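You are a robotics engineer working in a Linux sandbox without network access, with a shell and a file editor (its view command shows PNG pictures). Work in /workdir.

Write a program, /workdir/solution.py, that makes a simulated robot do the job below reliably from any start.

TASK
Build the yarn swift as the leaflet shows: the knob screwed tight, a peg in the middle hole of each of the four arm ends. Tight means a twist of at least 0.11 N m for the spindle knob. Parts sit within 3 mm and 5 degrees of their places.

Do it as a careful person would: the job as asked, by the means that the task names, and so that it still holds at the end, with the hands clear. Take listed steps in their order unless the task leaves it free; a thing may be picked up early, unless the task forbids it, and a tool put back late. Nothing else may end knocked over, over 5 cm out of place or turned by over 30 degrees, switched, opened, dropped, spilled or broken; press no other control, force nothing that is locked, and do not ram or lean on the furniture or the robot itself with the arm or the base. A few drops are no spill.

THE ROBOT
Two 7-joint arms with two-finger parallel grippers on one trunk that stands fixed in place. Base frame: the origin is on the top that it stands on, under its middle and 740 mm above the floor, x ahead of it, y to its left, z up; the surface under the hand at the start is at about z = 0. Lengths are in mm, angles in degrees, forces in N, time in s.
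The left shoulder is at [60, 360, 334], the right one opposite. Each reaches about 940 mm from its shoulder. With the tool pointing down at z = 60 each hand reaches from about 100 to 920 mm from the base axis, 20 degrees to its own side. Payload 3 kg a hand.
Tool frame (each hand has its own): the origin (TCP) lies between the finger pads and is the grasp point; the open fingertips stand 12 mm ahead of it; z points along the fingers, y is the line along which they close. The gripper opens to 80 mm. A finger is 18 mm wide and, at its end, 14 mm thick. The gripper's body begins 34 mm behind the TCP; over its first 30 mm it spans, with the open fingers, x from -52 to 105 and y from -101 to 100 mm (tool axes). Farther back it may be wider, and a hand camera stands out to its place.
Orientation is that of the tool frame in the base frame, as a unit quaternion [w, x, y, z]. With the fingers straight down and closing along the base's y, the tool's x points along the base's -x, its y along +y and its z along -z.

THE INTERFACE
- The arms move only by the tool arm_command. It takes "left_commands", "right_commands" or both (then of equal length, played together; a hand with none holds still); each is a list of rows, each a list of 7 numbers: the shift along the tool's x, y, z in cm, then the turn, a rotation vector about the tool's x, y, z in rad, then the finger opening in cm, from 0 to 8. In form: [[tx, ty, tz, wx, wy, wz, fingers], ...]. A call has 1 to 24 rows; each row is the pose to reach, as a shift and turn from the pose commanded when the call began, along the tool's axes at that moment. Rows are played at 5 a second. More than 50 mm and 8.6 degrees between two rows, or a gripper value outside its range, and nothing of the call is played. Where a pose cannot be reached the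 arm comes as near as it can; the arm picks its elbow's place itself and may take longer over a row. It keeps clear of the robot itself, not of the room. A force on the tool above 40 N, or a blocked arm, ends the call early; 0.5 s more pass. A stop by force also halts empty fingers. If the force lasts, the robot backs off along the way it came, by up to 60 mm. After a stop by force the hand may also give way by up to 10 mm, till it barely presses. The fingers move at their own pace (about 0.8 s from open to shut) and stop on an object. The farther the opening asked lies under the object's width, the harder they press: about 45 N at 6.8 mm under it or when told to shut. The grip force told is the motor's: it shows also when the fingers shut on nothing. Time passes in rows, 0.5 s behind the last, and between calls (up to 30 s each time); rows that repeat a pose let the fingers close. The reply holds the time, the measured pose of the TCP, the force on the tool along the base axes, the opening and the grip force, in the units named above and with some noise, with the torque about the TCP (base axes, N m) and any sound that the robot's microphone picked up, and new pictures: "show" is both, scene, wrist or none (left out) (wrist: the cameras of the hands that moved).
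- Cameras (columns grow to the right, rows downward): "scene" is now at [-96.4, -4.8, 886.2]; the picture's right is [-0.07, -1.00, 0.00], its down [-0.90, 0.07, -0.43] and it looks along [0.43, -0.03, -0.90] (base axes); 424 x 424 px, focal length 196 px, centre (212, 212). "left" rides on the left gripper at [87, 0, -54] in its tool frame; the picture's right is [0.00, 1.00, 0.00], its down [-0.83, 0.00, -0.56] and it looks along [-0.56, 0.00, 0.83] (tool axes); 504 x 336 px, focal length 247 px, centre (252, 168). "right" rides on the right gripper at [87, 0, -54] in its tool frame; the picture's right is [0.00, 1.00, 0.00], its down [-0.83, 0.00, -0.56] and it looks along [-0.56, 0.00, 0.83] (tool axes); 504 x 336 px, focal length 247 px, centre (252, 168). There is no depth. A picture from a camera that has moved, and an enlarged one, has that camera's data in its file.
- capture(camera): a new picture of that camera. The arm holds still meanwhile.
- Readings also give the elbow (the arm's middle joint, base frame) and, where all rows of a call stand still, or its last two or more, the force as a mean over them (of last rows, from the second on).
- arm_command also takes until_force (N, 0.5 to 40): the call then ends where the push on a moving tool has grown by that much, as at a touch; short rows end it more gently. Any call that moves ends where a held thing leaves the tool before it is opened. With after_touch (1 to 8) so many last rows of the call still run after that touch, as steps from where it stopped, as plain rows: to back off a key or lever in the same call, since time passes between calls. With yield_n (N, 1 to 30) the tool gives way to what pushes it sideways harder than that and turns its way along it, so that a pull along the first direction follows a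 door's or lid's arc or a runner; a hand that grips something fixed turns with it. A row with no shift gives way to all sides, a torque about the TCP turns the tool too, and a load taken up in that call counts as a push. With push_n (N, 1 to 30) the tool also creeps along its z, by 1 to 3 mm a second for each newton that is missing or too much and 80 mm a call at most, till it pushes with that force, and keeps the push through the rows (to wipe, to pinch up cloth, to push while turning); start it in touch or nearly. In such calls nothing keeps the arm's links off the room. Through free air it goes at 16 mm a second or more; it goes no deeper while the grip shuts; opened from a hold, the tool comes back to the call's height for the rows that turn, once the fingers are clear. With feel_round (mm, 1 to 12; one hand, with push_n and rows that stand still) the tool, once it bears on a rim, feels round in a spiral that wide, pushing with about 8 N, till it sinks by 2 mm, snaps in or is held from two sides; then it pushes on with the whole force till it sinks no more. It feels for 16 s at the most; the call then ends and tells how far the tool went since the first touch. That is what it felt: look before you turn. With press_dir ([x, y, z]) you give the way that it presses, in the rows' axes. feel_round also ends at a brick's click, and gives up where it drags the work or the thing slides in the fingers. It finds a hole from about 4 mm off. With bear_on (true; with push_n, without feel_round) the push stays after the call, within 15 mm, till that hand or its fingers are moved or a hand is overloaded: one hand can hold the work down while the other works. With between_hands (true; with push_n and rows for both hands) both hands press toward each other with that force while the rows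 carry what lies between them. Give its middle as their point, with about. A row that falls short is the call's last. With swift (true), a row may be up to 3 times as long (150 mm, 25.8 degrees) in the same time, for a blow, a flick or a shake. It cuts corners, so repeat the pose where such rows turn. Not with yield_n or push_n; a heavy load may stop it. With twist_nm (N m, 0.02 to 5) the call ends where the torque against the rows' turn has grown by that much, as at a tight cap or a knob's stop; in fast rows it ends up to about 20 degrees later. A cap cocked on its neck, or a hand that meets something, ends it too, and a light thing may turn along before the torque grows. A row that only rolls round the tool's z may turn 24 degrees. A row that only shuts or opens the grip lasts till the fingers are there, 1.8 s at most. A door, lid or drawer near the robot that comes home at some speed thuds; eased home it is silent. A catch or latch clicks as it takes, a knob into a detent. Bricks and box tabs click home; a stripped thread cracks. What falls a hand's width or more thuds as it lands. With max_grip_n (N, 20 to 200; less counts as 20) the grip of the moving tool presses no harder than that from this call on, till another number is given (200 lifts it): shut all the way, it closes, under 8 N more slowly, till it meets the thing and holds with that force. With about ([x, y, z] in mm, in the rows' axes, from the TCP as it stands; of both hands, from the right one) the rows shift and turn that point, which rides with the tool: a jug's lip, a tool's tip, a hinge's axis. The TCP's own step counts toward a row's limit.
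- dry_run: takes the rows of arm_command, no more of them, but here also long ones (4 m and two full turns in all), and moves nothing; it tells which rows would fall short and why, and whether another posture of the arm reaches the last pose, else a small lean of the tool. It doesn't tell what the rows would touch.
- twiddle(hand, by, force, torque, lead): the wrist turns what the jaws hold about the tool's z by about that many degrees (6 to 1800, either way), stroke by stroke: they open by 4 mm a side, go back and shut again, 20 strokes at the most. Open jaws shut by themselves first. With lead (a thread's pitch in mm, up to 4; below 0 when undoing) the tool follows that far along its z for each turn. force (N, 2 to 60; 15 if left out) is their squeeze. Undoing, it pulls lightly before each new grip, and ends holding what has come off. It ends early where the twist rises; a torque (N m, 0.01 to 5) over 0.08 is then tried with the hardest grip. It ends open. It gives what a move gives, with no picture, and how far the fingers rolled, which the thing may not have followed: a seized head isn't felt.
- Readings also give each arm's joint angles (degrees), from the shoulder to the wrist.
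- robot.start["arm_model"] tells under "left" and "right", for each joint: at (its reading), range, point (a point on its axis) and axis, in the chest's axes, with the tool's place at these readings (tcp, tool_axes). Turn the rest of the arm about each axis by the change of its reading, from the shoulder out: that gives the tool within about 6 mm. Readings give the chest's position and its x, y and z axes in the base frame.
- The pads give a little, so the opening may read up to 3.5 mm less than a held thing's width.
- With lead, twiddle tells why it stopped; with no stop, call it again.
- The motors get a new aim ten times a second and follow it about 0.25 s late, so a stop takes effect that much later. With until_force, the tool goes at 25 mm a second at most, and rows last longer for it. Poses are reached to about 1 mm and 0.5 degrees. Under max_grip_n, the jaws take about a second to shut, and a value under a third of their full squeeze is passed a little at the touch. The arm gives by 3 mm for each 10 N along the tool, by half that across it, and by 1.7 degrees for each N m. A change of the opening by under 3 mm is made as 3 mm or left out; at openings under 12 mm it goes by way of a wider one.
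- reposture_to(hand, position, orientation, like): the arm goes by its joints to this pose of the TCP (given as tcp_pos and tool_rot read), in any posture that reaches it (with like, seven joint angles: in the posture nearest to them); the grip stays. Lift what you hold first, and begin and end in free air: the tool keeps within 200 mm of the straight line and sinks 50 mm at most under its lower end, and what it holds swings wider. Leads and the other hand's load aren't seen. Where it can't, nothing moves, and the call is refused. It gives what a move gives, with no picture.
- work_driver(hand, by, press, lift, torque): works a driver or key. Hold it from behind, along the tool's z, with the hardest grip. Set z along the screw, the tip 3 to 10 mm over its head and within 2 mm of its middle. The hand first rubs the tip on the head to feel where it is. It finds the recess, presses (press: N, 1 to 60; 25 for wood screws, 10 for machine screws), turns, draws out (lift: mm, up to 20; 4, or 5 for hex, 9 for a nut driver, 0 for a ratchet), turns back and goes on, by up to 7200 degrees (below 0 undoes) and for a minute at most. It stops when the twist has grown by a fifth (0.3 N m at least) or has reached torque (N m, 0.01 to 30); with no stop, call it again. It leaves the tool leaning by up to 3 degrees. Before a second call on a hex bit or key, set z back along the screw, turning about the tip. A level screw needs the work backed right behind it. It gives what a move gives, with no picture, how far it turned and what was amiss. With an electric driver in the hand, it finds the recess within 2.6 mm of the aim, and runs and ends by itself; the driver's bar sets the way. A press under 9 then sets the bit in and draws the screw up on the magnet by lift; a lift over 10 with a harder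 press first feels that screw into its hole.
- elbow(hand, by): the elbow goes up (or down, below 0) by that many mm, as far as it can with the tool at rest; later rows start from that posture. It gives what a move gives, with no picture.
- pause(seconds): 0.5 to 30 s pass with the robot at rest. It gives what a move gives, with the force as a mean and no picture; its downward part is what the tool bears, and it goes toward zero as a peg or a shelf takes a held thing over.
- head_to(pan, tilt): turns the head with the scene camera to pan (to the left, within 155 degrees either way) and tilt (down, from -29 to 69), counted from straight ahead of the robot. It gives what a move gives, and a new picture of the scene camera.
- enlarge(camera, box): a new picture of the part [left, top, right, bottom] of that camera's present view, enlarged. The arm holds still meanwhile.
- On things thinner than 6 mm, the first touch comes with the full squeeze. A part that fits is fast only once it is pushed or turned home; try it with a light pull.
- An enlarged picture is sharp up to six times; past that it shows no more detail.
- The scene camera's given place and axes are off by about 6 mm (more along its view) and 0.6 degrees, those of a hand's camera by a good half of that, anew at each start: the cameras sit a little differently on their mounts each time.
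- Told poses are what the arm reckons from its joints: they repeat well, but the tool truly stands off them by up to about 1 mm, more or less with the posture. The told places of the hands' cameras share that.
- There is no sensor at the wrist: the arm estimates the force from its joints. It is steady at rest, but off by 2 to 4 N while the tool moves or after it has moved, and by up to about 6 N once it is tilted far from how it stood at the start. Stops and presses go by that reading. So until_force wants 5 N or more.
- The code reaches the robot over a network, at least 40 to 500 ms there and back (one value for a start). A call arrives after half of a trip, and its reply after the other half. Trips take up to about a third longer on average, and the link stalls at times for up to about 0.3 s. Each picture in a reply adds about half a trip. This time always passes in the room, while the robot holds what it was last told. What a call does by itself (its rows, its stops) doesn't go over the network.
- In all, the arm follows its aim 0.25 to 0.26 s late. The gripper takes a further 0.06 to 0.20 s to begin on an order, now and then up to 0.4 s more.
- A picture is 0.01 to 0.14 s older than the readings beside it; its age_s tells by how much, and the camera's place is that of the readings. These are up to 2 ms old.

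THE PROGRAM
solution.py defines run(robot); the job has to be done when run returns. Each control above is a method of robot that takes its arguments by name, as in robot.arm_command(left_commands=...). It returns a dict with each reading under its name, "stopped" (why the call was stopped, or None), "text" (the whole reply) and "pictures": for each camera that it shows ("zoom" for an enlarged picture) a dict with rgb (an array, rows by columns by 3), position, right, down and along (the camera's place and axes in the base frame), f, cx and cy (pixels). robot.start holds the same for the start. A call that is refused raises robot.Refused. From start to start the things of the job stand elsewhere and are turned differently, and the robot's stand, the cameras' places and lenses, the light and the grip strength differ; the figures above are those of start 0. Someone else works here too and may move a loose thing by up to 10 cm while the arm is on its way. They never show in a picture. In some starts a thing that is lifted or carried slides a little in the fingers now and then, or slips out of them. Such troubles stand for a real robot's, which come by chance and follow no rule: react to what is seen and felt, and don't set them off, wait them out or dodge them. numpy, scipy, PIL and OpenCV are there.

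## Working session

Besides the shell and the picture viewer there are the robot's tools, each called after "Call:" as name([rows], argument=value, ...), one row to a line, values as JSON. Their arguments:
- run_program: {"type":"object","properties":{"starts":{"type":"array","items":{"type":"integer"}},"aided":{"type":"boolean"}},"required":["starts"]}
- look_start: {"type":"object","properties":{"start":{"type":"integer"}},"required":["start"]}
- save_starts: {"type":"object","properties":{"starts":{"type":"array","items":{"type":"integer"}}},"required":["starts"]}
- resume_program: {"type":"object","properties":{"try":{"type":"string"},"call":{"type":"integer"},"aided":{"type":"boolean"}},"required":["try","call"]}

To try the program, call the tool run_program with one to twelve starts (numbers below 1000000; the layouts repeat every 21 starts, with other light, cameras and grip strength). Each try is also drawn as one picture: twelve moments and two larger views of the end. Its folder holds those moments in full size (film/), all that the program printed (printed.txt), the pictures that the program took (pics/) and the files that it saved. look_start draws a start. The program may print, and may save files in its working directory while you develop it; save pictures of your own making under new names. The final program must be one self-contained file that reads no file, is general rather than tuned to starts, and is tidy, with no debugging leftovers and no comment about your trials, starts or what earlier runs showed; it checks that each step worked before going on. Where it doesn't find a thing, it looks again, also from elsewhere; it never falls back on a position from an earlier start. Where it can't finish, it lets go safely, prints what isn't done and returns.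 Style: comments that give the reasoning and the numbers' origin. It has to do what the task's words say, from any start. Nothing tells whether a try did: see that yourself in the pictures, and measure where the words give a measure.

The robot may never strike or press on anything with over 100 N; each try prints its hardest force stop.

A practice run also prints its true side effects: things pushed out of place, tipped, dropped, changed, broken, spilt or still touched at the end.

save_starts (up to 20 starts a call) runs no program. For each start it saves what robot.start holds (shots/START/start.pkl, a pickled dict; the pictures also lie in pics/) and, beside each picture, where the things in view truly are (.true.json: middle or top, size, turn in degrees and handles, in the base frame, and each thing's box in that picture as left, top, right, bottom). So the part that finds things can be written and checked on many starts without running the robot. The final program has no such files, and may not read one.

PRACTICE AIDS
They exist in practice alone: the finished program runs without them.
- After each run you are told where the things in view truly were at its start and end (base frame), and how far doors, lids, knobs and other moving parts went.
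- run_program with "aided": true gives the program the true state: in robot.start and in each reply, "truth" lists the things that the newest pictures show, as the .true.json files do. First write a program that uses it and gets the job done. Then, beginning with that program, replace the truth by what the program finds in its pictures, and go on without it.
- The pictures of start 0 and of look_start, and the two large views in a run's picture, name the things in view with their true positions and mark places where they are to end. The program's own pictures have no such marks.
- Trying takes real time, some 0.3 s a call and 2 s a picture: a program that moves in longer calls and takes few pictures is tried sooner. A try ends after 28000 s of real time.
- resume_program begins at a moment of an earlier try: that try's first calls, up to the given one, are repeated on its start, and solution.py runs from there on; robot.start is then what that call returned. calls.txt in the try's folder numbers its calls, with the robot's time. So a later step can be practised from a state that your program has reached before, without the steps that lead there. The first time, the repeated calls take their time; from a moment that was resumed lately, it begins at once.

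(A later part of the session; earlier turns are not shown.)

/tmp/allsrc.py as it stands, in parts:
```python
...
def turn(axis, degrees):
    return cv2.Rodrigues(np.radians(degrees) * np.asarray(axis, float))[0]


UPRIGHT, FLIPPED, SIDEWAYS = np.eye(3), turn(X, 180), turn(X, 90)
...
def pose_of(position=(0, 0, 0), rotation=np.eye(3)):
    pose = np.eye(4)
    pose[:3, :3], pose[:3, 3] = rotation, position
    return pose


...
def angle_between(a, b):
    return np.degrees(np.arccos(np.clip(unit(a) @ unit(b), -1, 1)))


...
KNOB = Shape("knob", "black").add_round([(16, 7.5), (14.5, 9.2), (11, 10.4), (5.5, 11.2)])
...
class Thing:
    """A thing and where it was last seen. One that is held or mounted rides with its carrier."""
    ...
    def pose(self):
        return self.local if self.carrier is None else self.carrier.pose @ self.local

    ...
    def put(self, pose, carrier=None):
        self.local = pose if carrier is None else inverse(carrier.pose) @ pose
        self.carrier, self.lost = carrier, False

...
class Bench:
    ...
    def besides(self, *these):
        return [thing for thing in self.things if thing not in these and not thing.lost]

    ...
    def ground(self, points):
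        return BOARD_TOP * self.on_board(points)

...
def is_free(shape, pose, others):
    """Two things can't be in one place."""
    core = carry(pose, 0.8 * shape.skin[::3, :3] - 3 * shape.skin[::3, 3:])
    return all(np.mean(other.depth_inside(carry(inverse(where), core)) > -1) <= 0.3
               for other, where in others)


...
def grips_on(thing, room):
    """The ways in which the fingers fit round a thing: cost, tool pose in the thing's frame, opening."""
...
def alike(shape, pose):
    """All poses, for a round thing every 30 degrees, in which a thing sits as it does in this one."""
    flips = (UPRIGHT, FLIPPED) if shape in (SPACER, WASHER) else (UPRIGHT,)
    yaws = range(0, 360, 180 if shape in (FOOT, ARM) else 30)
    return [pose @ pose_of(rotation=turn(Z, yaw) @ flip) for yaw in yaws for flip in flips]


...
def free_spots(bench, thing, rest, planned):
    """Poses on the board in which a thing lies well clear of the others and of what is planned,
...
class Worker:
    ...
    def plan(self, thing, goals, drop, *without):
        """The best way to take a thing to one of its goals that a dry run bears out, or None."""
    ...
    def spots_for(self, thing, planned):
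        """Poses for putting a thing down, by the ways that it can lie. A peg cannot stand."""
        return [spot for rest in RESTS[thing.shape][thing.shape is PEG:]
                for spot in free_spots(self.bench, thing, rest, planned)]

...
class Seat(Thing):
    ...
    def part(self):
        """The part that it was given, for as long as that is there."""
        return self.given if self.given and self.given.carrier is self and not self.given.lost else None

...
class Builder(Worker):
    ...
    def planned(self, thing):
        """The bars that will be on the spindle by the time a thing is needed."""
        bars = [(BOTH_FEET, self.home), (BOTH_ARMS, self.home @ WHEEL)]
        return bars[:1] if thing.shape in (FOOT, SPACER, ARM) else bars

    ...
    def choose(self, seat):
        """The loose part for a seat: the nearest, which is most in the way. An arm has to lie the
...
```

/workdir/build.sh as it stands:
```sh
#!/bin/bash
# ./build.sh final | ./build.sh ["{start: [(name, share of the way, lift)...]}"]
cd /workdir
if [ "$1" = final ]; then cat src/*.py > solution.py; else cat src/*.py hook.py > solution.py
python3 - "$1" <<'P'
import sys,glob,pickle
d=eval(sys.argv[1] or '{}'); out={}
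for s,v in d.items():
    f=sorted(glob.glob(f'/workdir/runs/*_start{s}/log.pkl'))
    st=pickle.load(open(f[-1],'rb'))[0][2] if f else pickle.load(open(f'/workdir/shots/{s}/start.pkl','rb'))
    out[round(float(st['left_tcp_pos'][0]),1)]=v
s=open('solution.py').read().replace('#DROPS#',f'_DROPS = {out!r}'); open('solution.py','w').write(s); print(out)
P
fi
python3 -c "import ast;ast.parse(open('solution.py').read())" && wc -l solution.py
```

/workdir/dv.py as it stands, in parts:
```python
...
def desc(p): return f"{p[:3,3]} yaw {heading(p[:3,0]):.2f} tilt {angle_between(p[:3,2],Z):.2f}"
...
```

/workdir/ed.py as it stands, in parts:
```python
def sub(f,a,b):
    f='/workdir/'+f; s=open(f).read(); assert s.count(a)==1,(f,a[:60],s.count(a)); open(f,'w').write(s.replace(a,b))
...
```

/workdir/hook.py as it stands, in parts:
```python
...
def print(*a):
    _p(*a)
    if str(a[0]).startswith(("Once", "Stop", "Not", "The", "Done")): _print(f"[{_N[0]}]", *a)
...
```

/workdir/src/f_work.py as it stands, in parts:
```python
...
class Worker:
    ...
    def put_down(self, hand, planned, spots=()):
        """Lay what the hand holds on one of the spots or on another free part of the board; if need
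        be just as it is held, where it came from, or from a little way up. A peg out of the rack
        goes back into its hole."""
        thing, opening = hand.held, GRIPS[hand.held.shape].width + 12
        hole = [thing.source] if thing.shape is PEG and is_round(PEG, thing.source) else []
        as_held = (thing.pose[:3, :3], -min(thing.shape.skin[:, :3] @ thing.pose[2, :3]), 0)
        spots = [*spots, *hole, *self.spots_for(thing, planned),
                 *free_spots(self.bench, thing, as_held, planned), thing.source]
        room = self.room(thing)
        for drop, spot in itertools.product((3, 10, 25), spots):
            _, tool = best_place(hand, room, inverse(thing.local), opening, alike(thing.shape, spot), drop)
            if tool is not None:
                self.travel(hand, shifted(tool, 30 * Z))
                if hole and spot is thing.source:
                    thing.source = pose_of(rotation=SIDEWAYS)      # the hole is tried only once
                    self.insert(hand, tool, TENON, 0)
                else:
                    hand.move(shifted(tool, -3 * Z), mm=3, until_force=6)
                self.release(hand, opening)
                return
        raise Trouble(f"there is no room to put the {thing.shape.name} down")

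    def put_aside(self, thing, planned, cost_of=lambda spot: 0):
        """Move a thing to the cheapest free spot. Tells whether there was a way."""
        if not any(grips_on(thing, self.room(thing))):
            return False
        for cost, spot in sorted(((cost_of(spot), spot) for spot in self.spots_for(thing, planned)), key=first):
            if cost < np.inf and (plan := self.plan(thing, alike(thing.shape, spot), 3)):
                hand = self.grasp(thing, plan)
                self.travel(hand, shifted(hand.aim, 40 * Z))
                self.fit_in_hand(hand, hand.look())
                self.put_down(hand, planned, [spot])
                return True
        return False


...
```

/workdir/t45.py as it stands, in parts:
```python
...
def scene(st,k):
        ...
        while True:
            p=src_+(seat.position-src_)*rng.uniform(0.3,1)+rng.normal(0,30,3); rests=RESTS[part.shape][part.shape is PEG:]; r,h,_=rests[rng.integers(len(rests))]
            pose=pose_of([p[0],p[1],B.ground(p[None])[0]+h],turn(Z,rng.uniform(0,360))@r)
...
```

```bash
cd /workdir && sed -n 50,80p t45.py; cat > t63.py <<'E'
from t45 import *
import builtins
rng=np.random.default_rng(1)
for st,off in ((0,(10,205)),(0,(60,-230)),(2,(0,260)),(4,(-50,-250)),(5,(30,240))):
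    b=scene(st,6); B=b.bench; seat=b.stack[6]; part=b.choose(seat)
    p=B.base.position+[*off,0]
    part.put(pose_of([p[0],p[1],B.ground(p[None])[0]+10.5],turn(Z,rng.uniform(0,360))@FLIPPED))
    room=b.room(part); g=list(grips_on(part,room)); print(st,off,is_free(KNOB,part.pose,B.besides(part)),len(g),sorted(set(round(angle_between((part.pose@x[1])[:3,2],-Z)) for x in g)))
    t=time.time()
    for spot in b.spots_for(part,b.planned(part)):
        if abs(spot[2,2])>.5: continue
        there=Thing(KNOB); there.put(spot); p2=b.plan(there,alike(*seat),seat.drop,part); p1=b.plan(part,alike(KNOB,spot),3)
        print('   ',desc(spot),p1 and round(p1.cost),p2 and round(p2.cost),round(time.time()-t))
E
timeout 560 python3 t63.py
```

```text
            top=low.top[low.cells(p)]
            if 0<low.lift(pose[None,:3,3]-h*Z,2)<25 and part.shape is WASHER and apart(pose,B.base.pose)>40: pose=shifted(pose,Z*(low.lift(pose[None,:3,3]-h*Z,2)-2))
            pts=carry(pose,part.shape.skin[:,:3])
            if all(t.shape.depth_inside(carry(inverse(t.pose),pts)).max()<0.5 for t in o): break
        part.put(pose); t0=time.time(); msgs=[]
        sys.modules["dv"].print=lambda *a: msgs.append(a[0])
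        if k==7: b.choose=lambda seat:part
        try: b.persist(b.stack_up,seat) if k<7 else b.persist(b.mount,seat); ok='ok  '
        except Trouble: ok='FAIL'
        _pr(ok,k,st,part.shape.name,(pose[:3,3]-B.base.position).round(),f'r {np.hypot(*(pose[:3,3]-B.base.position)[:2]):.0f} tilt {angle_between(pose[:3,2],Z):.0f}',b.acts[:7],f'{time.time()-t0:.0f}s',msgs[-1][11:] if ok=='FAIL' else '',flush=True)
0 (10, 205) True 128 [0, 8, 16, 24, 32, 40, 48]
    [520.  190.   27.2] yaw 90.00 tilt 90.00 None 19 1
    [520.  180.   27.2] yaw 180.00 tilt 90.00 None 17 2
    [520.  190.   27.2] yaw -90.00 tilt 90.00 None 33 3
    [520.  190.   27.2] yaw -0.00 tilt 90.00 None None 3
    [560.  250.   27.2] yaw 180.00 tilt 90.00 None 14 4
    [600.  190.   27.2] yaw -90.00 tilt 90.00 None 21 5
    [600.  200.   27.2] yaw 90.00 tilt 90.00 None None 6
    [600.  200.   27.2] yaw -0.00 tilt 90.00 None 28 7
    [560.  260.   27.2] yaw -90.00 tilt 90.00 None 28 8
    [520.  270.   27.2] yaw 90.00 tilt 90.00 None 14 8
    [520.  270.   27.2] yaw -0.00 tilt 90.00 None 19 9
    [630.  210.   27.2] yaw 180.00 tilt 90.00 None 13 10
0 (60, -230) True 195 [0, 8, 16, 24, 32, 40, 48]
    [ 570.  -250.    27.2] yaw 90.00 tilt 90.00 None 21 1
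    [ 570.  -250.    27.2] yaw 180.00 tilt 90.00 None 25 2
    [ 570.  -250.    27.2] yaw -90.00 tilt 90.00 None 20 3
    [ 570.  -250.    27.2] yaw -0.00 tilt 90.00 None 13 4
    [ 640.  -290.    27.2] yaw 90.00 tilt 90.00 None 17 4
    [ 640.  -290.    27.2] yaw 180.00 tilt 90.00 None 20 5
    [ 640.  -290.    27.2] yaw -90.00 tilt 90.00 None 24 6
    [ 640.  -290.    27.2] yaw -0.00 tilt 90.00 None 11 7
    [ 570.  -330.    27.2] yaw 90.00 tilt 90.00 None 14 8
    [ 570.  -330.    27.2] yaw 180.00 tilt 90.00 None 17 9
    [ 570.  -330.    27.2] yaw -90.00 tilt 90.00 None 21 10
    [ 570.  -330.    27.2] yaw -0.00 tilt 90.00 None 13 11
2 (0, 260) True 125 [0, 8, 16, 24, 32, 40, 48]
    [510.  240.   27.2] yaw 90.00 tilt 90.00 None 14 1
    [510.  240.   27.2] yaw 180.00 tilt 90.00 None None 2
    [510.  240.   27.2] yaw -90.00 tilt 90.00 None 43 3
    [510.  240.   27.2] yaw -0.00 tilt 90.00 None None 4
    [590.  240.   27.2] yaw 90.00 tilt 90.00 None 18 4
    [590.  240.   27.2] yaw 180.00 tilt 90.00 None 13 5
    [590.  240.   27.2] yaw -90.00 tilt 90.00 None 24 6
    [590.  240.   27.2] yaw -0.00 tilt 90.00 None 21 7
    [550.  310.   27.2] yaw 90.00 tilt 90.00 None 15 8
    [550.  310.   27.2] yaw 180.00 tilt 90.00 None 13 9
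    [550.  310.   27.2] yaw -90.00 tilt 90.00 None 30 9
    [550.  310.   27.2] yaw -0.00 tilt 90.00 None 18 10
4 (-50, -250) True 304 [0, 8, 16, 24, 32, 40, 48]
    [ 460.  -270.    27.2] yaw 90.00 tilt 90.00 None 16 1
    [ 460.  -270.    27.2] yaw 180.00 tilt 90.00 None 16 2
    [ 460.  -270.    27.2] yaw -90.00 tilt 90.00 None 21 3
    [ 460.  -270.    27.2] yaw -0.00 tilt 90.00 None 14 4
    [ 540.  -270.    27.2] yaw 90.00 tilt 90.00 None 18 5
    [ 540.  -270.    27.2] yaw 180.00 tilt 90.00 None 19 6
    [ 540.  -270.    27.2] yaw -90.00 tilt 90.00 None 20 7
    [ 540.  -270.    27.2] yaw -0.00 tilt 90.00 None 13 8
    [ 500.  -340.    27.2] yaw 90.00 tilt 90.00 None 14 9
    [ 500.  -340.    27.2] yaw 180.00 tilt 90.00 None 16 10
    [ 500.  -340.    27.2] yaw -90.00 tilt 90.00 None 22 11
    [ 500.  -340.    27.2] yaw -0.00 tilt 90.00 None 13 12
5 (30, 240) True 245 [0, 8, 16, 24, 32, 40, 48]
    [540.  220.   27.2] yaw 90.00 tilt 90.00 None 18 1
    [540.  220.   27.2] yaw 180.00 tilt 90.00 None 14 2
    [540.  220.   27.2] yaw -90.00 tilt 90.00 None 24 3
    [540.  220.   27.2] yaw -0.00 tilt 90.00 None 16 4
    [620.  220.   27.2] yaw 90.00 tilt 90.00 None 40 5
    [620.  220.   27.2] yaw 180.00 tilt 90.00 None 13 6
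    [620.  220.   27.2] yaw -90.00 tilt 90.00 None 31 7
    [620.  220.   27.2] yaw -0.00 tilt 90.00 None 25 8
    [580.  290.   27.2] yaw 90.00 tilt 90.00 None 14 8
    [580.  290.   27.2] yaw 180.00 tilt 90.00 None 13 9
    [580.  290.   27.2] yaw -90.00 tilt 90.00 None 28 10
    [580.  290.   27.2] yaw -0.00 tilt 90.00 None 18 11
```

```bash
cd /workdir && sed -i 's/p1=b.plan(part,alike(KNOB,spot),3)/p1=b.plan(part,alike(KNOB,spot),25)/; s/round(time.time()-t))$/round(time.time()-t),p1 and (tool_angles(part.pose@p1.grip).round(),tool_angles(p1.place).round(),room.lift(carry(p1.place,hand_points(45)),3).round()))/' t63.py && timeout 560 python3 t63.py | head -28; grep -n "def hand_points" -B22 -A22 src/a_geom.py; grep -n "^KNOB" -B3 -A6 src/a_geom.py
```

```text
0 (10, 205) True 128 [0, 8, 16, 24, 32, 40, 48]
    [520.  190.   27.2] yaw 90.00 tilt 90.00 None 19 1 None
    [520.  180.   27.2] yaw 180.00 tilt 90.00 None 17 2 None
    [520.  190.   27.2] yaw -90.00 tilt 90.00 18 33 3 (array([40., 48., -0.]), array([160., -38., -31.]), np.float64(22.0))
    [520.  190.   27.2] yaw -0.00 tilt 90.00 None None 3 None
    [560.  250.   27.2] yaw 180.00 tilt 90.00 30 14 4 (array([76., 48., -0.]), array([101., -41.,  16.]), np.float64(17.0))
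    [600.  190.   27.2] yaw -90.00 tilt 90.00 None 21 5 None
    [600.  200.   27.2] yaw 90.00 tilt 90.00 None None 6 None
    [600.  200.   27.2] yaw -0.00 tilt 90.00 13 28 7 (array([40., 48., -0.]), array([-85., -42.,   8.]), np.float64(20.0))
    [560.  260.   27.2] yaw -90.00 tilt 90.00 10 28 7 (array([40., 48., -0.]), array([-175.,  -42.,    8.]), np.float64(9.0))
    [520.  270.   27.2] yaw 90.00 tilt 90.00 None 14 8 None
    [520.  270.   27.2] yaw -0.00 tilt 90.00 None 19 9 None
    [630.  210.   27.2] yaw 180.00 tilt 90.00 None 13 10 None
0 (60, -230) True 195 [0, 8, 16, 24, 32, 40, 48]
    [ 570.  -250.    27.2] yaw 90.00 tilt 90.00 24 21 1 (array([-162.,   48.,   -0.]), array([-20., -38., -31.]), np.float64(22.0))
    [ 570.  -250.    27.2] yaw 180.00 tilt 90.00 12 25 2 (array([-54.,  48.,   0.]), array([ 85., -42.,  -8.]), np.float64(20.0))
    [ 570.  -250.    27.2] yaw -90.00 tilt 90.00 22 20 2 (array([-54.,  40.,   0.]), array([-154.,  -44.,   35.]), np.float64(23.0))
    [ 570.  -250.    27.2] yaw -0.00 tilt 90.00 None 13 3 None
    [ 640.  -290.    27.2] yaw 90.00 tilt 90.00 None 17 4 None
    [ 640.  -290.    27.2] yaw 180.00 tilt 90.00 12 20 5 (array([-54.,  48.,   0.]), array([ 85., -42.,  -8.]), np.float64(20.0))
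    [ 640.  -290.    27.2] yaw -90.00 tilt 90.00 12 24 6 (array([-54.,  48.,   0.]), array([175., -42.,  -8.]), np.float64(9.0))
    [ 640.  -290.    27.2] yaw -0.00 tilt 90.00 None 11 7 None
    [ 570.  -330.    27.2] yaw 90.00 tilt 90.00 26 14 7 (array([-162.,   48.,   -0.]), array([  5., -42.,   8.]), np.float64(20.0))
    [ 570.  -330.    27.2] yaw 180.00 tilt 90.00 12 17 8 (array([-54.,  48.,   0.]), array([ 85., -42.,  -8.]), np.float64(20.0))
    [ 570.  -330.    27.2] yaw -90.00 tilt 90.00 10 21 9 (array([-54.,  48.,   0.]), array([175., -42.,  -8.]), np.float64(9.0))
    [ 570.  -330.    27.2] yaw -0.00 tilt 90.00 16 13 10 (array([ 90., -32.,  -0.]), array([72., 56., 22.]), np.float64(13.0))
2 (0, 260) True 125 [0, 8, 16, 24, 32, 40, 48]
    [510.  240.   27.2] yaw 90.00 tilt 90.00 None 14 1 None
291-    FOOT: [(FLIPPED, 11, 180), (UPRIGHT, 11, 180), (SIDEWAYS, 17, 360)],
292-    ARM: [(UPRIGHT, 9, 180), (FLIPPED, 9, 180), (SIDEWAYS, 14, 360)],
293-    SPACER: [(UPRIGHT, 20, 0), (SIDEWAYS, 16, 180)],
294-    WASHER: [(UPRIGHT, 4, 0)],
295-    KNOB: [(UPRIGHT, 10.5, 36), (SIDEWAYS, 16.2, 360), (FLIPPED, 10.5, 36)],
296-    PEG: [(UPRIGHT, 54.5, 0), (SIDEWAYS, 8.5, 360)],      # upright, it stands in the rack
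297-}
298-
299-
300-LENS, CAMERA_LEAN = np.array([87.0, 0.0, -54.0]), 34.0      # the hand camera, in the tool frame
301-
302-
303-def finger_boxes(opening):
304-    """Corners of the boxes that hold the two fingers, in the tool frame."""
305-    for sign in (-1, 1):
306-        for x, near, far, back, front in ((9, 0, 14, -6, 12), (10, 4, 21, -20, -6),
307-                                          (11, 8, 28, -34, -20)):
308-            low, high = sorted((sign * (opening / 2 + near), sign * (opening / 2 + far)))
309-            yield (-x, low, back), (x, high, front)
310-
311-
312-@functools.cache
313:def hand_points(opening):
314-    """Points on the hand in its tool frame, from the data sheet and the head's pictures of it."""
315-    hand = Shape("hand")
316-    for low, high in finger_boxes(opening):
317-        hand.add_box(low, high, spacing=5)
318-    hand.add_box((-18, -103, -44), (18, 103, -34), spacing=6)      # palm
319-    hand.add_box((-27, -103, -56), (27, 103, -44), spacing=7)
320-    hand.add_box((-33, -103, -112), (33, 103, -56), spacing=10)
321-    hand.add_box((-55, -16, -88), (-29, 16, -45), spacing=7)       # plug housing
322-    hand.add_box((29, -15, -106), (76, 15, -70), spacing=8)        # camera stalk
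323-    hand.add_box((-55, -55, -260), (55, 55, -112), spacing=25)     # wrist
324-    camera = Shape("camera").add_box((-16, -15, -30), (16, 15, 0), spacing=6)
325-    lens = pose_of(LENS, turn(Y, -CAMERA_LEAN))
326-    return np.unique(np.vstack([hand.skin[:, :3], carry(lens, camera.skin[:, :3])]), axis=0)
270-WASHER = Shape("washer", "white").add_round([(19, -4), (19, 4)])
271-WASHER.edges[:, 12] = 0      # white on white, its rims show only against the background
272-WASHER.add_hole(0, 4, 4.4, Z).add_hole(0, -4, 4.4, -Z)
273:KNOB = Shape("knob", "black").add_round([(16, 7.5), (14.5, 9.2), (11, 10.4), (5.5, 11.2)])
274:KNOB.edges[:, 12] = 0      # its dome is smooth
275:KNOB.add_round([(17, -4), (17, 7.5)], sides=10)
276:KNOB.add_round([(9, -10.5), (9, -4)]).add_hole(0, -10.5, 4, -Z)
277-PEG = Shape("peg", "teal").add_round([(2.9, -50.8), (4.25, -48.6), (4.25, -34.5), (7.47, -34.5),
278-                                      (7.47, 35.6), (9.42, 40), (9.42, 46.5), (4.9, 50.5)])
279-PEG.edges[np.abs(PEG.edges[:, 2]) > 35, 12] = 0      # its ends are smoothly rounded
280-BOARD = block("board", "plain", 880, 300, 11, spacing=20)
281-RACK = block("peg rack", "wood", 226, 30, 20, spacing=4)
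282-LEAFLET = block("leaflet", "plain", 420, 3, 304, spacing=6)      # the panel of its stand
```

```bash
cd /workdir && python3 - <<'E'
from ed import *
sub('src/f_work.py','''        spots = [*spots, *hole, *self.spots_for(thing, planned),
                 *free_spots(self.bench, thing, as_held, planned), thing.source]
        room = self.room(thing)
        for drop, spot in itertools.product((3, 10, 25), spots):
''','''        others = [*hole, *self.spots_for(thing, planned), *free_spots(self.bench, thing, as_held, planned),
                  thing.source]
        room = self.room(thing)
        for drop, spot in [way for some in (spots, others) for way in itertools.product((3, 12, 25), some)]:
''')
sub('src/f_work.py','''        """Move a thing to the cheapest free spot. Tells whether there was a way."""
        if not any(grips_on(thing, self.room(thing))):
            return False
        for cost, spot in sorted(((cost_of(spot), spot) for spot in self.spots_for(thing, planned)), key=first):
            if cost < np.inf and (plan := self.plan(thing, alike(thing.shape, spot), 3)):
''','''        """Move a thing to the cheapest free spot, and tell whether there was a way. To turn it by
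        a quarter, the hand has to lean so far that it can only let go some 10 mm up."""
        if not any(grips_on(thing, self.room(thing))):
            return False
        spots = sorted(((cost_of(spot), spot) for spot in self.spots_for(thing, planned)), key=first)
        for drop, (cost, spot) in itertools.product((3, 12), spots):
            if cost < np.inf and (plan := self.plan(thing, alike(thing.shape, spot), drop)):
''')
E
./build.sh; sed 's/r,h,_=rests\[rng.integers(len(rests))\]/r,h,_=rests[-1]/' t45.py > t64.py; timeout 570 python3 t64.py 5 10 "[6]" 2>&1 | tail -16
```

```text
{}
2367 solution.py
ok   6 7 knob [-38. 150.  -0.] r 155 tilt 180 ['swing', 'aside washer', 'aside arm', 'swing', 'aside arm', 'aside washer', 'aside knob'] 70s 
ok   6 8 knob [-29. 209.  -0.] r 211 tilt 180 ['aside knob'] 12s 
FAIL 6 1 knob [-76.  89.  -0.] r 117 tilt 180 ['swing', 'swing', 'swing', 'swing', 'swing', 'swing', 'swing'] 49s the knob is hemmed in.
ok   6 4 knob [ -7. 153.  -0.] r 153 tilt 180 ['aside washer', 'aside arm', 'swing', 'aside arm', 'aside washer', 'aside knob'] 55s 
ok   6 5 knob [41. 64. -0.] r 75 tilt 180 ['swing', 'aside washer', 'aside arm', 'swing', 'aside arm', 'aside knob'] 24s 
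ok   6 4 knob [-38. 112.  -0.] r 119 tilt 180 ['swing', 'aside washer', 'aside arm', 'swing', 'aside arm', 'aside washer', 'aside spacer'] 93s 
```

Call:
run_program(starts=[86,87,88,89,90,91,92,93,105,106,107,108])

```text
start 86: the program ran to its end; ended at 1132 s after 747 calls; force stops 0; side effects: none; picture: runs/038_start86/film.png
truly, at the start (base frame, mm): cross foot middle [410.0, -315.0, 22.0], turned 90.0 degrees; swift spacer middle [515.0, -230.0, 31.0], turned 90.0 degrees; swift arm middle [601.0, -375.0, 20.0], turned 83.0 degrees; nylon washer middle [515.0, -310.0, 15.0], turned 90.0 degrees; swift arm middle [620.0, 216.0, 20.0], turned 90.0 degrees; nylon washer middle [294.0, 239.0, 4.0], turned -50.0 degrees; swift foot with spindle middle [515.0, -20.0, 67.0], turned 90.0 degrees; grey project board middle [515.0, -20.0, 16.0], turned 90.0 degrees
truly, at the end (base frame, mm): cross foot middle [516.0, -19.0, 22.0], turned 179.0 degrees; swift spacer middle [516.0, -19.0, 53.0], turned 29.0 degrees; swift arm middle [516.0, -19.0, 90.0], turned 134.0 degrees; swift arm middle [516.0, -19.0, 90.0], turned 44.0 degrees; nylon washer middle [516.0, -19.0, 103.0], turned -172.0 degrees; yarn peg middle [624.0, -131.0, 133.0], turned 74.0 degrees; yarn peg middle [627.0, 89.0, 133.0], turned 13.0 degrees; yarn peg middle [408.0, 92.0, 133.0], turned 46.0 degrees; spindle knob middle [516.0, -19.0, 119.0], turned -104.0 degrees; orange t-shirt middle [338.0, 569.0, 31.0], its own corners (two of the hem, then the upper outer ends) [[327.0, 601.0, 9.0], [320.0, 575.0, 1.0], [252.0, 511.0, 1.0], [438.0, 597.0, 2.0]], the middle of its top edge [355.0, 526.0, 2.0], 22% lying open
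[191] Once more: the washer slipped out of the fingers.
[360] Once more: the washer has moved.
[582] The knob holds against 0.34 N m.
[747] The swift is built.
calls 747 cpu 73

start 87: the program ran to its end; ended at 1047 s after 716 calls; force stops 0; side effects: none; picture: runs/038_start87/film.png
truly, at the start (base frame, mm): 
truly, at the end (base frame, mm): cross foot middle [516.0, -20.0, 22.0], turned -180.0 degrees; swift spacer middle [516.0, -20.0, 53.0], turned 151.0 degrees; swift arm middle [516.0, -21.0, 90.0], turned 136.0 degrees; nylon washer middle [516.0, -21.0, 103.0], turned 151.0 degrees; swift arm middle [516.0, -20.0, 90.0], turned 45.0 degrees; yarn peg middle [628.0, -128.0, 133.0], turned 46.0 degrees; yarn peg middle [407.0, -131.0, 133.0], turned 15.0 degrees; yarn peg middle [625.0, 89.0, 133.0], turned 46.0 degrees; yarn peg middle [404.0, 86.0, 133.0], turned 45.0 degrees; spindle knob middle [516.0, -20.0, 119.0], turned 60.0 degrees; orange t-shirt middle [338.0, 569.0, 31.0], its own corners (two of the hem, then the upper outer ends) [[327.0, 601.0, 9.0], [320.0, 575.0, 1.0], [252.0, 511.0, 1.0], [438.0, 597.0, 2.0]], the middle of its top edge [355.0, 526.0, 2.0], 22% lying open
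[540] The knob holds against 0.24 N m.
[716] The swift is built.
calls 716 cpu 64

start 88: the program ran to its end; ended at 1105 s after 744 calls; force stops 0; side effects: none; picture: runs/038_start88/film.png
truly, at the start (base frame, mm): cross foot middle [410.0, -315.0, 22.0], turned 90.0 degrees; swift spacer middle [515.0, -230.0, 31.0], turned 90.0 degrees; swift arm middle [627.0, -354.0, 20.0], turned 76.0 degrees; nylon washer middle [515.0, -310.0, 15.0], turned 90.0 degrees; swift arm middle [620.0, 216.0, 20.0], turned 90.0 degrees; nylon washer middle [324.0, 155.0, 4.0], turned 0.0 degrees; yarn peg middle [415.0, 170.0, 66.0], turned 90.0 degrees; yarn peg middle [415.0, 228.0, 66.0], turned 90.0 degrees; yarn peg middle [415.0, 286.0, 66.0], turned 90.0 degrees; yarn peg middle [415.0, 344.0, 66.0], turned 90.0 degrees; spindle knob middle [515.0, 280.0, 22.0], turned 90.0 degrees; swift foot with spindle middle [515.0, -20.0, 67.0], turned 90.0 degrees; grey project board middle [515.0, -20.0, 16.0], turned 90.0 degrees; orange t-shirt middle [339.0, 569.0, 31.0], its own corners (two of the hem, then the upper outer ends) [[327.0, 601.0, 9.0], [320.0, 575.0, 1.0], [252.0, 511.0, 1.0], [438.0, 596.0, 2.0]], the middle of its top edge [355.0, 525.0, 2.0], 22% lying open; yarn swift leaflet middle [180.0, -1.0, 133.0], turned 92.0 degrees
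truly, at the end (base frame, mm): cross foot middle [516.0, -20.0, 22.0], turned 1.0 degrees; swift spacer middle [516.0, -20.0, 53.0], turned 30.0 degrees; swift arm middle [515.0, -20.0, 90.0], turned 137.0 degrees; nylon washer middle [515.0, -20.0, 103.0], turned 151.0 degrees; swift arm middle [515.0, -20.0, 90.0], turned 46.0 degrees; yarn peg middle [628.0, -126.0, 133.0], turned 46.0 degrees; yarn peg middle [408.0, -133.0, 133.0], turned 17.0 degrees; yarn peg middle [622.0, 92.0, 133.0], turned 46.0 degrees; yarn peg middle [402.0, 86.0, 133.0], turned 46.0 degrees; spindle knob middle [516.0, -20.0, 119.0], turned 60.0 degrees; orange t-shirt middle [339.0, 569.0, 31.0], its own corners (two of the hem, then the upper outer ends) [[327.0, 601.0, 9.0], [320.0, 575.0, 1.0], [252.0, 511.0, 1.0], [438.0, 596.0, 2.0]], the middle of its top edge [355.0, 525.0, 2.0], 22% lying open
[50] Once more: the cross foot has moved.
[548] The knob holds against 0.32 N m.
[744] The swift is built.
calls 744 cpu 68

start 89: the program ran to its end; ended at 1161 s after 719 calls; force stops 0; side effects: none; picture: runs/038_start89/film.png
truly, at the start (base frame, mm): cross foot middle [410.0, -315.0, 22.0], turned 90.0 degrees; swift spacer middle [515.0, -230.0, 31.0], turned 90.0 degrees; swift arm middle [645.0, -274.0, 20.0], turned 80.0 degrees; nylon washer middle [515.0, -310.0, 15.0], turned 90.0 degrees; swift arm middle [620.0, 216.0, 20.0], turned 90.0 degrees; nylon washer middle [319.0, -105.0, 4.0], turned -86.0 degrees; yarn peg middle [415.0, 170.0, 66.0], turned 90.0 degrees; yarn peg middle [415.0, 228.0, 66.0], turned 90.0 degrees; yarn peg middle [415.0, 286.0, 66.0], turned 90.0 degrees; yarn peg middle [415.0, 344.0, 66.0], turned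 90.0 degrees; spindle knob middle [515.0, 280.0, 22.0], turned 90.0 degrees; swift foot with spindle middle [515.0, -20.0, 67.0], turned 90.0 degrees; grey project board middle [515.0, -20.0, 16.0], turned 90.0 degrees; yarn swift leaflet middle [164.0, -28.0, 133.0], turned 88.0 degrees
truly, at the end (base frame, mm): cross foot middle [515.0, -21.0, 22.0], turned 180.0 degrees; swift spacer middle [515.0, -21.0, 53.0], turned 30.0 degrees; swift arm middle [515.0, -21.0, 90.0], turned 136.0 degrees; nylon washer middle [515.0, -21.0, 103.0], turned 180.0 degrees; swift arm middle [515.0, -21.0, 90.0], turned 46.0 degrees; yarn peg middle [627.0, -129.0, 133.0], turned 48.0 degrees; yarn peg middle [408.0, -133.0, 133.0], turned 15.0 degrees; yarn peg middle [622.0, 92.0, 133.0], turned 12.0 degrees; yarn peg middle [404.0, 87.0, 133.0], turned 47.0 degrees; spindle knob middle [515.0, -21.0, 119.0], turned 54.0 degrees; orange t-shirt middle [338.0, 569.0, 31.0], its own corners (two of the hem, then the upper outer ends) [[327.0, 601.0, 9.0], [320.0, 575.0, 1.0], [252.0, 511.0, 1.0], [438.0, 597.0, 2.0]], the middle of its top edge [355.0, 526.0, 2.0], 22% lying open
[537] The knob holds against 0.23 N m.
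[719] The swift is built.
calls 719 cpu 60

start 90: the program ran to its end; ended at 1247 s after 866 calls; force stops 0; side effects: none; picture: runs/038_start90/film.png
truly, at the start (base frame, mm): cross foot middle [410.0, -315.0, 22.0], turned 90.0 degrees; swift spacer middle [515.0, -230.0, 31.0], turned 90.0 degrees; swift arm middle [662.0, -204.0, 20.0], turned -81.0 degrees; swift arm middle [620.0, 216.0, 20.0], turned 90.0 degrees; nylon washer middle [285.0, 413.0, 4.0], turned -173.0 degrees; yarn peg middle [415.0, 170.0, 66.0], turned 90.0 degrees; yarn peg middle [415.0, 228.0, 66.0], turned 90.0 degrees; yarn peg middle [415.0, 286.0, 66.0], turned 90.0 degrees; yarn peg middle [415.0, 344.0, 66.0], turned 90.0 degrees; spindle knob middle [515.0, 280.0, 22.0], turned 90.0 degrees; orange t-shirt middle [338.0, 569.0, 31.0], its own corners (two of the hem, then the upper outer ends) [[327.0, 601.0, 9.0], [320.0, 575.0, 1.0], [252.0, 511.0, 1.0], [438.0, 597.0, 2.0]], the middle of its top edge [355.0, 526.0, 2.0], 22% lying open; swift foot with spindle middle [515.0, -20.0, 67.0], turned 90.0 degrees; grey project board middle [515.0, -20.0, 16.0], turned 90.0 degrees
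truly, at the end (base frame, mm): cross foot middle [515.0, -20.0, 22.0], turned -180.0 degrees; swift spacer middle [516.0, -20.0, 53.0], turned 150.0 degrees; swift arm middle [516.0, -21.0, 90.0], turned 136.0 degrees; swift arm middle [515.0, -21.0, 90.0], turned 46.0 degrees; nylon washer middle [515.0, -21.0, 103.0], turned 161.0 degrees; yarn peg middle [627.0, -128.0, 133.0], turned 48.0 degrees; yarn peg middle [408.0, -132.0, 133.0], turned 16.0 degrees; yarn peg middle [623.0, 91.0, 133.0], turned 46.0 degrees; yarn peg middle [405.0, 87.0, 133.0], turned 47.0 degrees; spindle knob middle [515.0, -21.0, 119.0], turned 54.0 degrees; orange t-shirt middle [338.0, 569.0, 31.0], its own corners (two of the hem, then the upper outer ends) [[327.0, 601.0, 9.0], [320.0, 575.0, 1.0], [252.0, 511.0, 1.0], [438.0, 597.0, 2.0]], the middle of its top edge [355.0, 526.0, 2.0], 22% lying open
[281] Once more: the arm slipped out of the fingers.
[689] The knob holds against 0.45 N m.
[866] The swift is built.
calls 866 cpu 77

start 91: the program ran to its end; ended at 1025 s after 727 calls; force stops 0; side effects: none; picture: runs/038_start91/film.png
truly, at the start (base frame, mm): cross foot middle [410.0, -315.0, 22.0], turned 90.0 degrees; swift spacer middle [515.0, -230.0, 31.0], turned 90.0 degrees; swift arm middle [573.0, -312.0, 20.0], turned 87.0 degrees; nylon washer middle [515.0, -310.0, 15.0], turned 90.0 degrees; swift arm middle [620.0, 216.0, 20.0], turned 90.0 degrees; nylon washer middle [374.0, 68.0, 15.0], turned -98.0 degrees; yarn peg middle [415.0, 170.0, 66.0], turned 90.0 degrees; yarn peg middle [415.0, 228.0, 66.0], turned 90.0 degrees; yarn peg middle [415.0, 286.0, 66.0], turned 90.0 degrees; yarn peg middle [415.0, 344.0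, 66.0], turned 90.0 degrees; spindle knob middle [481.0, 288.0, 22.0], turned -122.0 degrees; swift foot with spindle middle [515.0, -20.0, 67.0], turned 90.0 degrees; grey project board middle [515.0, -20.0, 16.0], turned 90.0 degrees; orange t-shirt middle [339.0, 569.0, 31.0], its own corners (two of the hem, then the upper outer ends) [[327.0, 601.0, 9.0], [320.0, 575.0, 1.0], [252.0, 511.0, 1.0], [438.0, 596.0, 2.0]], the middle of its top edge [355.0, 525.0, 2.0], 22% lying open
truly, at the end (base frame, mm): cross foot middle [515.0, -20.0, 22.0], turned 179.0 degrees; swift spacer middle [515.0, -20.0, 53.0], turned -179.0 degrees; swift arm middle [515.0, -20.0, 90.0], turned 134.0 degrees; nylon washer middle [515.0, -20.0, 103.0], turned 149.0 degrees; swift arm middle [515.0, -21.0, 90.0], turned 44.0 degrees; yarn peg middle [623.0, -131.0, 133.0], turned 44.0 degrees; yarn peg middle [403.0, -128.0, 133.0], turned 14.0 degrees; yarn peg middle [627.0, 87.0, 133.0], turned 14.0 degrees; yarn peg middle [407.0, 91.0, 133.0], turned 44.0 degrees; spindle knob middle [515.0, -20.0, 119.0], turned 166.0 degrees; orange t-shirt middle [339.0, 569.0, 31.0], its own corners (two of the hem, then the upper outer ends) [[327.0, 601.0, 9.0], [320.0, 575.0, 1.0], [252.0, 511.0, 1.0], [438.0, 596.0, 2.0]], the middle of its top edge [355.0, 525.0, 2.0], 22% lying open
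[557] The knob holds against 0.33 N m.
[727] The swift is built.
calls 727 cpu 59

start 92: the program ran to its end; ended at 1186 s after 747 calls; force stops 0; side effects: none; picture: runs/038_start92/film.png
truly, at the start (base frame, mm): cross foot middle [410.0, -265.0, 22.0], turned 90.0 degrees; swift spacer middle [515.0, -180.0, 31.0], turned 90.0 degrees; swift arm middle [592.0, -300.0, 20.0], turned 95.0 degrees; nylon washer middle [515.0, -260.0, 15.0], turned 90.0 degrees; swift arm middle [620.0, 266.0, 20.0], turned 90.0 degrees; nylon washer middle [362.0, 474.0, 13.0], turned -114.0 degrees; yarn peg middle [415.0, 220.0, 66.0], turned 90.0 degrees; yarn peg middle [415.0, 278.0, 66.0], turned 90.0 degrees; yarn peg middle [415.0, 336.0, 66.0], turned 90.0 degrees; yarn peg middle [415.0, 394.0, 66.0], turned 90.0 degrees; spindle knob middle [515.0, 330.0, 22.0], turned 90.0 degrees; swift foot with spindle middle [515.0, 30.0, 67.0], turned 90.0 degrees; grey project board middle [515.0, 30.0, 16.0], turned 90.0 degrees
truly, at the end (base frame, mm): cross foot middle [514.0, 30.0, 22.0], turned 180.0 degrees; swift spacer middle [515.0, 30.0, 53.0], turned -150.0 degrees; swift arm middle [515.0, 30.0, 90.0], turned 136.0 degrees; swift arm middle [515.0, 30.0, 90.0], turned 46.0 degrees; nylon washer middle [515.0, 30.0, 103.0], turned -173.0 degrees; yarn peg middle [626.0, -78.0, 133.0], turned 47.0 degrees; yarn peg middle [407.0, -81.0, 133.0], turned 45.0 degrees; yarn peg middle [623.0, 141.0, 133.0], turned 45.0 degrees; yarn peg middle [403.0, 137.0, 133.0], turned 46.0 degrees; spindle knob middle [515.0, 30.0, 119.0], turned 60.0 degrees; orange t-shirt middle [338.0, 619.0, 31.0], its own corners (two of the hem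, then the upper outer ends) [[327.0, 651.0, 9.0], [320.0, 625.0, 1.0], [252.0, 561.0, 1.0], [438.0, 647.0, 2.0]], the middle of its top edge [355.0, 576.0, 2.0], 22% lying open
[122] Once more: the spacer slipped out of the fingers.
[569] The knob holds against 0.27 N m.
[747] The swift is built.
calls 747 cpu 67

start 93: the program ran to its end; ended at 1227 s after 805 calls; force stops 0; side effects: none; picture: runs/038_start93/film.png
truly, at the start (base frame, mm): cross foot middle [410.0, -315.0, 22.0], turned 90.0 degrees; swift spacer middle [515.0, -230.0, 31.0], turned 90.0 degrees; swift arm middle [620.0, -256.0, 20.0], turned 90.0 degrees; nylon washer middle [515.0, -310.0, 15.0], turned 90.0 degrees; swift arm middle [620.0, 216.0, 20.0], turned 90.0 degrees; nylon washer middle [437.0, 17.0, 15.0], turned -168.0 degrees; yarn peg middle [415.0, 170.0, 66.0], turned 90.0 degrees; yarn peg middle [415.0, 228.0, 66.0], turned 90.0 degrees; yarn peg middle [415.0, 286.0, 66.0], turned 90.0 degrees; yarn peg middle [415.0, 344.0, 66.0], turned 90.0 degrees; spindle knob middle [515.0, 280.0, 22.0], turned 90.0 degrees; swift foot with spindle middle [515.0, -20.0, 67.0], turned 90.0 degrees; grey project board middle [515.0, -20.0, 16.0], turned 90.0 degrees; yarn swift leaflet middle [195.0, -5.0, 133.0], turned 85.0 degrees
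truly, at the end (base frame, mm): cross foot middle [516.0, -20.0, 22.0], turned -179.0 degrees; swift spacer middle [516.0, -20.0, 53.0], turned 151.0 degrees; swift arm middle [516.0, -20.0, 90.0], turned 138.0 degrees; nylon washer middle [516.0, -20.0, 103.0], turned 152.0 degrees; swift arm middle [516.0, -20.0, 90.0], turned 48.0 degrees; yarn peg middle [631.0, -124.0, 133.0], turned 49.0 degrees; yarn peg middle [411.0, -135.0, 133.0], turned 19.0 degrees; yarn peg middle [620.0, 94.0, 133.0], turned 48.0 degrees; yarn peg middle [401.0, 83.0, 133.0], turned 47.0 degrees; spindle knob middle [516.0, -20.0, 119.0], turned 53.0 degrees; orange t-shirt middle [339.0, 569.0, 31.0], its own corners (two of the hem, then the upper outer ends) [[327.0, 601.0, 9.0], [320.0, 575.0, 1.0], [252.0, 511.0, 1.0], [438.0, 596.0, 2.0]], the middle of its top edge [355.0, 525.0, 2.0], 22% lying open
[222] Once more: the washer has moved.
[353] Once more: the arm slipped out of the fingers.
[634] The knob holds against 0.40 N m.
[805] The swift is built.
calls 805 cpu 94

start 105: the program ran to its end; ended at 1376 s after 721 calls; force stops 0; side effects: none; picture: runs/038_start105/film.png
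truly, at the start (base frame, mm): cross foot middle [410.0, -315.0, 22.0], turned 90.0 degrees; swift spacer middle [515.0, -230.0, 31.0], turned 90.0 degrees; swift arm middle [620.0, -256.0, 20.0], turned 90.0 degrees; nylon washer middle [515.0, -310.0, 15.0], turned 90.0 degrees; swift arm middle [620.0, 216.0, 20.0], turned 90.0 degrees; nylon washer middle [407.0, -56.0, 15.0], turned -30.0 degrees; yarn peg middle [415.0, 170.0, 66.0], turned 90.0 degrees; yarn peg middle [415.0, 228.0, 66.0], turned 90.0 degrees; yarn peg middle [415.0, 286.0, 66.0], turned 90.0 degrees; yarn peg middle [415.0, 344.0, 66.0], turned 90.0 degrees; spindle knob middle [515.0, 280.0, 22.0], turned 90.0 degrees; swift foot with spindle middle [515.0, -20.0, 67.0], turned 90.0 degrees; grey project board middle [515.0, -20.0, 16.0], turned 90.0 degrees; orange t-shirt middle [339.0, 569.0, 31.0], its own corners (two of the hem, then the upper outer ends) [[327.0, 601.0, 9.0], [320.0, 575.0, 1.0], [252.0, 511.0, 1.0], [438.0, 596.0, 2.0]], the middle of its top edge [355.0, 525.0, 2.0], 22% lying open
truly, at the end (base frame, mm): cross foot middle [515.0, -21.0, 22.0], turned -180.0 degrees; swift spacer middle [515.0, -21.0, 53.0], turned 29.0 degrees; swift arm middle [515.0, -20.0, 90.0], turned 136.0 degrees; swift arm middle [515.0, -21.0, 90.0], turned 45.0 degrees; nylon washer middle [515.0, -21.0, 103.0], turned 0.0 degrees; yarn peg middle [626.0, -129.0, 133.0], turned 45.0 degrees; yarn peg middle [404.0, -130.0, 133.0], turned 14.0 degrees; yarn peg middle [625.0, 88.0, 133.0], turned 13.0 degrees; yarn peg middle [404.0, 88.0, 133.0], turned 44.0 degrees; spindle knob middle [515.0, -21.0, 119.0], turned 54.0 degrees; orange t-shirt middle [339.0, 569.0, 31.0],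 its own corners (two of the hem, then the upper outer ends) [[327.0, 601.0, 9.0], [320.0, 575.0, 1.0], [252.0, 511.0, 1.0], [438.0, 596.0, 2.0]], the middle of its top edge [355.0, 525.0, 2.0], 22% lying open
[528] The knob holds against 0.39 N m.
[553] Once more: the peg is not where it was.
[721] The swift is built.
calls 721 cpu 69

start 106: the program ran to its end; ended at 1440 s after 762 calls; force stops 0; side effects: none; picture: runs/038_start106/film.png
truly, at the start (base frame, mm): cross foot middle [410.0, -365.0, 22.0], turned 90.0 degrees; swift spacer middle [515.0, -280.0, 31.0], turned 90.0 degrees; swift arm middle [651.0, -310.0, 20.0], turned 75.0 degrees; nylon washer middle [515.0, -360.0, 15.0], turned 90.0 degrees; swift arm middle [620.0, 166.0, 20.0], turned 90.0 degrees; nylon washer middle [377.0, -107.0, 15.0], turned 89.0 degrees; yarn peg middle [415.0, 120.0, 66.0], turned 90.0 degrees; yarn peg middle [415.0, 178.0, 66.0], turned 90.0 degrees; yarn peg middle [415.0, 236.0, 66.0], turned 90.0 degrees; yarn peg middle [415.0, 294.0, 66.0], turned 90.0 degrees; spindle knob middle [353.0, 222.0, 12.0], turned -62.0 degrees; swift foot with spindle middle [515.0, -70.0, 67.0], turned 90.0 degrees; grey project board middle [515.0, -70.0, 16.0], turned 90.0 degrees; yarn swift leaflet middle [199.0, -67.0, 133.0], turned 87.0 degrees
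truly, at the end (base frame, mm): cross foot middle [516.0, -71.0, 22.0], turned -180.0 degrees; swift spacer middle [516.0, -71.0, 53.0], turned 60.0 degrees; swift arm middle [516.0, -71.0, 90.0], turned -44.0 degrees; nylon washer middle [516.0, -71.0, 103.0], turned 151.0 degrees; swift arm middle [516.0, -71.0, 90.0], turned 47.0 degrees; yarn peg middle [628.0, -178.0, 133.0], turned 47.0 degrees; yarn peg middle [410.0, -183.0, 133.0], turned -17.0 degrees; yarn peg middle [623.0, 42.0, 133.0], turned 78.0 degrees; yarn peg middle [404.0, 36.0, 133.0], turned 44.0 degrees; spindle knob middle [516.0, -71.0, 119.0], turned -6.0 degrees; orange t-shirt middle [339.0, 519.0, 31.0], its own corners (two of the hem, then the upper outer ends) [[327.0, 551.0, 9.0], [320.0, 525.0, 1.0], [252.0, 461.0, 1.0], [438.0, 546.0, 2.0]], the middle of its top edge [355.0, 475.0, 2.0], 22% lying open
[564] The knob holds against 0.37 N m.
[762] The swift is built.
calls 762 cpu 59

start 107: the program ran to its end; ended at 1096 s after 775 calls; force stops 0; side effects: none; picture: runs/038_start107/film.png
truly, at the start (base frame, mm): cross foot middle [410.0, -315.0, 22.0], turned 90.0 degrees; swift spacer middle [515.0, -230.0, 31.0], turned 90.0 degrees; swift arm middle [601.0, -375.0, 20.0], turned 83.0 degrees; nylon washer middle [515.0, -310.0, 15.0], turned 90.0 degrees; swift arm middle [620.0, 216.0, 20.0], turned 90.0 degrees; nylon washer middle [294.0, 238.0, 4.0], turned -50.0 degrees; yarn peg middle [415.0, 228.0, 66.0], turned 90.0 degrees; yarn peg middle [415.0, 286.0, 66.0], turned 90.0 degrees; yarn peg middle [415.0, 344.0, 66.0], turned 90.0 degrees; swift foot with spindle middle [515.0, -20.0, 67.0], turned 90.0 degrees; grey project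 board middle [515.0, -20.0, 16.0], turned 90.0 degrees
truly, at the end (base frame, mm): cross foot middle [516.0, -20.0, 22.0], turned 0.0 degrees; swift spacer middle [516.0, -19.0, 53.0], turned 30.0 degrees; swift arm middle [516.0, -20.0, 90.0], turned 135.0 degrees; swift arm middle [516.0, -20.0, 90.0], turned 45.0 degrees; nylon washer middle [516.0, -20.0, 103.0], turned 10.0 degrees; yarn peg middle [626.0, -129.0, 133.0], turned 44.0 degrees; yarn peg middle [406.0, -129.0, 133.0], turned 15.0 degrees; yarn peg middle [625.0, 90.0, 133.0], turned 45.0 degrees; yarn peg middle [406.0, 89.0, 133.0], turned 44.0 degrees; spindle knob middle [516.0, -19.0, 119.0], turned -109.0 degrees; orange t-shirt middle [339.0, 569.0, 31.0], its own corners (two of the hem, then the upper outer ends) [[327.0, 601.0, 9.0], [320.0, 575.0, 1.0], [252.0, 511.0, 1.0], [438.0, 596.0, 2.0]], the middle of its top edge [355.0, 525.0, 2.0], 22% lying open
[48] Once more: the cross foot has moved.
[605] The knob holds against 0.49 N m.
[775] The swift is built.
calls 775 cpu 75

start 108: the program ran to its end; ended at 1119 s after 739 calls; force stops 0; side effects: none; picture: runs/038_start108/film.png
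truly, at the start (base frame, mm): 
truly, at the end (base frame, mm): cross foot middle [515.0, -20.0, 22.0], turned -180.0 degrees; swift spacer middle [515.0, -20.0, 53.0], turned 150.0 degrees; swift arm middle [515.0, -20.0, 90.0], turned 136.0 degrees; nylon washer middle [515.0, -20.0, 103.0], turned 150.0 degrees; swift arm middle [515.0, -20.0, 90.0], turned 46.0 degrees; yarn peg middle [627.0, -127.0, 133.0], turned 46.0 degrees; yarn peg middle [407.0, -131.0, 133.0], turned 14.0 degrees; yarn peg middle [624.0, 91.0, 133.0], turned 45.0 degrees; yarn peg middle [403.0, 88.0, 133.0], turned 43.0 degrees; spindle knob middle [515.0, -20.0, 119.0], turned 54.0 degrees; orange t-shirt middle [339.0, 569.0, 31.0], its own corners (two of the hem, then the upper outer ends) [[327.0, 601.0, 9.0], [320.0, 575.0, 1.0], [252.0, 511.0, 1.0], [438.0, 596.0, 2.0]], the middle of its top edge [355.0, 525.0, 2.0], 22% lying open
[555] The knob holds against 0.36 N m.
[739] The swift is built.
calls 739 cpu 60
```

```bash
cd /workdir && for r in runs/03[1278]_*; do echo "$r: $(grep -E 'swift \[|swung' $r/trace.txt | awk '/swung/{printf "SW%s(%s->%s) ",$1,pp,p} /wheel/{pp=p;p=$NF} END{print "end",p}')"; done; cat t22.py
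```

```text
runs/031_start0: SW[717](45.9->46.2) end 59.2
runs/031_start2: SW[507](44.7->44.8) end 62.6
runs/031_start4: end 45.0
runs/031_start5: SW[376](41.5->41.5) end 43.5
runs/032_start0: SW[556](47.4->45.1) SW[766](45.2->1.9) end 0.3
runs/032_start2: end 45.0
runs/032_start4: SW[1136](46.6->12.8) SW[1168](12.9->50.6) SW[1192](50.5->6.9) SW[1223](6.9->-37.3) end -37.3
runs/032_start5: end 46.3
runs/037_start63: end 46.0
runs/037_start64: end 45.6
runs/037_start65: end 45.7
runs/037_start66: end 46.7
runs/037_start67: end 45.3
runs/037_start68: end 45.3
runs/037_start69: end 46.6
runs/037_start70: end 46.0
runs/037_start71: end 45.4
runs/037_start72: end 46.5
runs/037_start84: SW[678](46.9->46.7) end 44.9
runs/037_start85: end 45.9
runs/038_start105: end 44.7
runs/038_start106: end 46.3
runs/038_start107: end 45.8
runs/038_start108: end 45.6
runs/038_start86: end 45.0
runs/038_start87: end 45.0
runs/038_start88: end 46.0
runs/038_start89: end 46.5
runs/038_start90: end 46.0
runs/038_start91: end 45.1
runs/038_start92: end 46.0
runs/038_start93: end 46.9
from dv import *
from rp import Run
R=Run(sys.argv[1])
for n in range(int(sys.argv[2]),int(sys.argv[3])):
    name,k,r=R.log[n]
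    h='left' if 'left_commands' in k or k.get('hand')=='left' else 'right'
    if name in('arm_command','elbow'):
        q=r[h+'_tool_rot']; P=pose_of(r[h+'_tcp_pos'],Rotation.from_quat([q[1],q[2],q[3],q[0]]).as_matrix())
        print(n,h[0],len(k.get(h+'_commands',[])),np.round(P[:3,3],1),np.round(tool_angles(P),1),r[h+'_torque'][2],'F',r[h+'_contact_force'],'w',r[h+'_grip_width'],r['stopped'] or '',list(r['pictures']), 'SOUND' if 'sound' in r['text'].lower() else '')
    else: print(n,name,list(r['pictures']))
```

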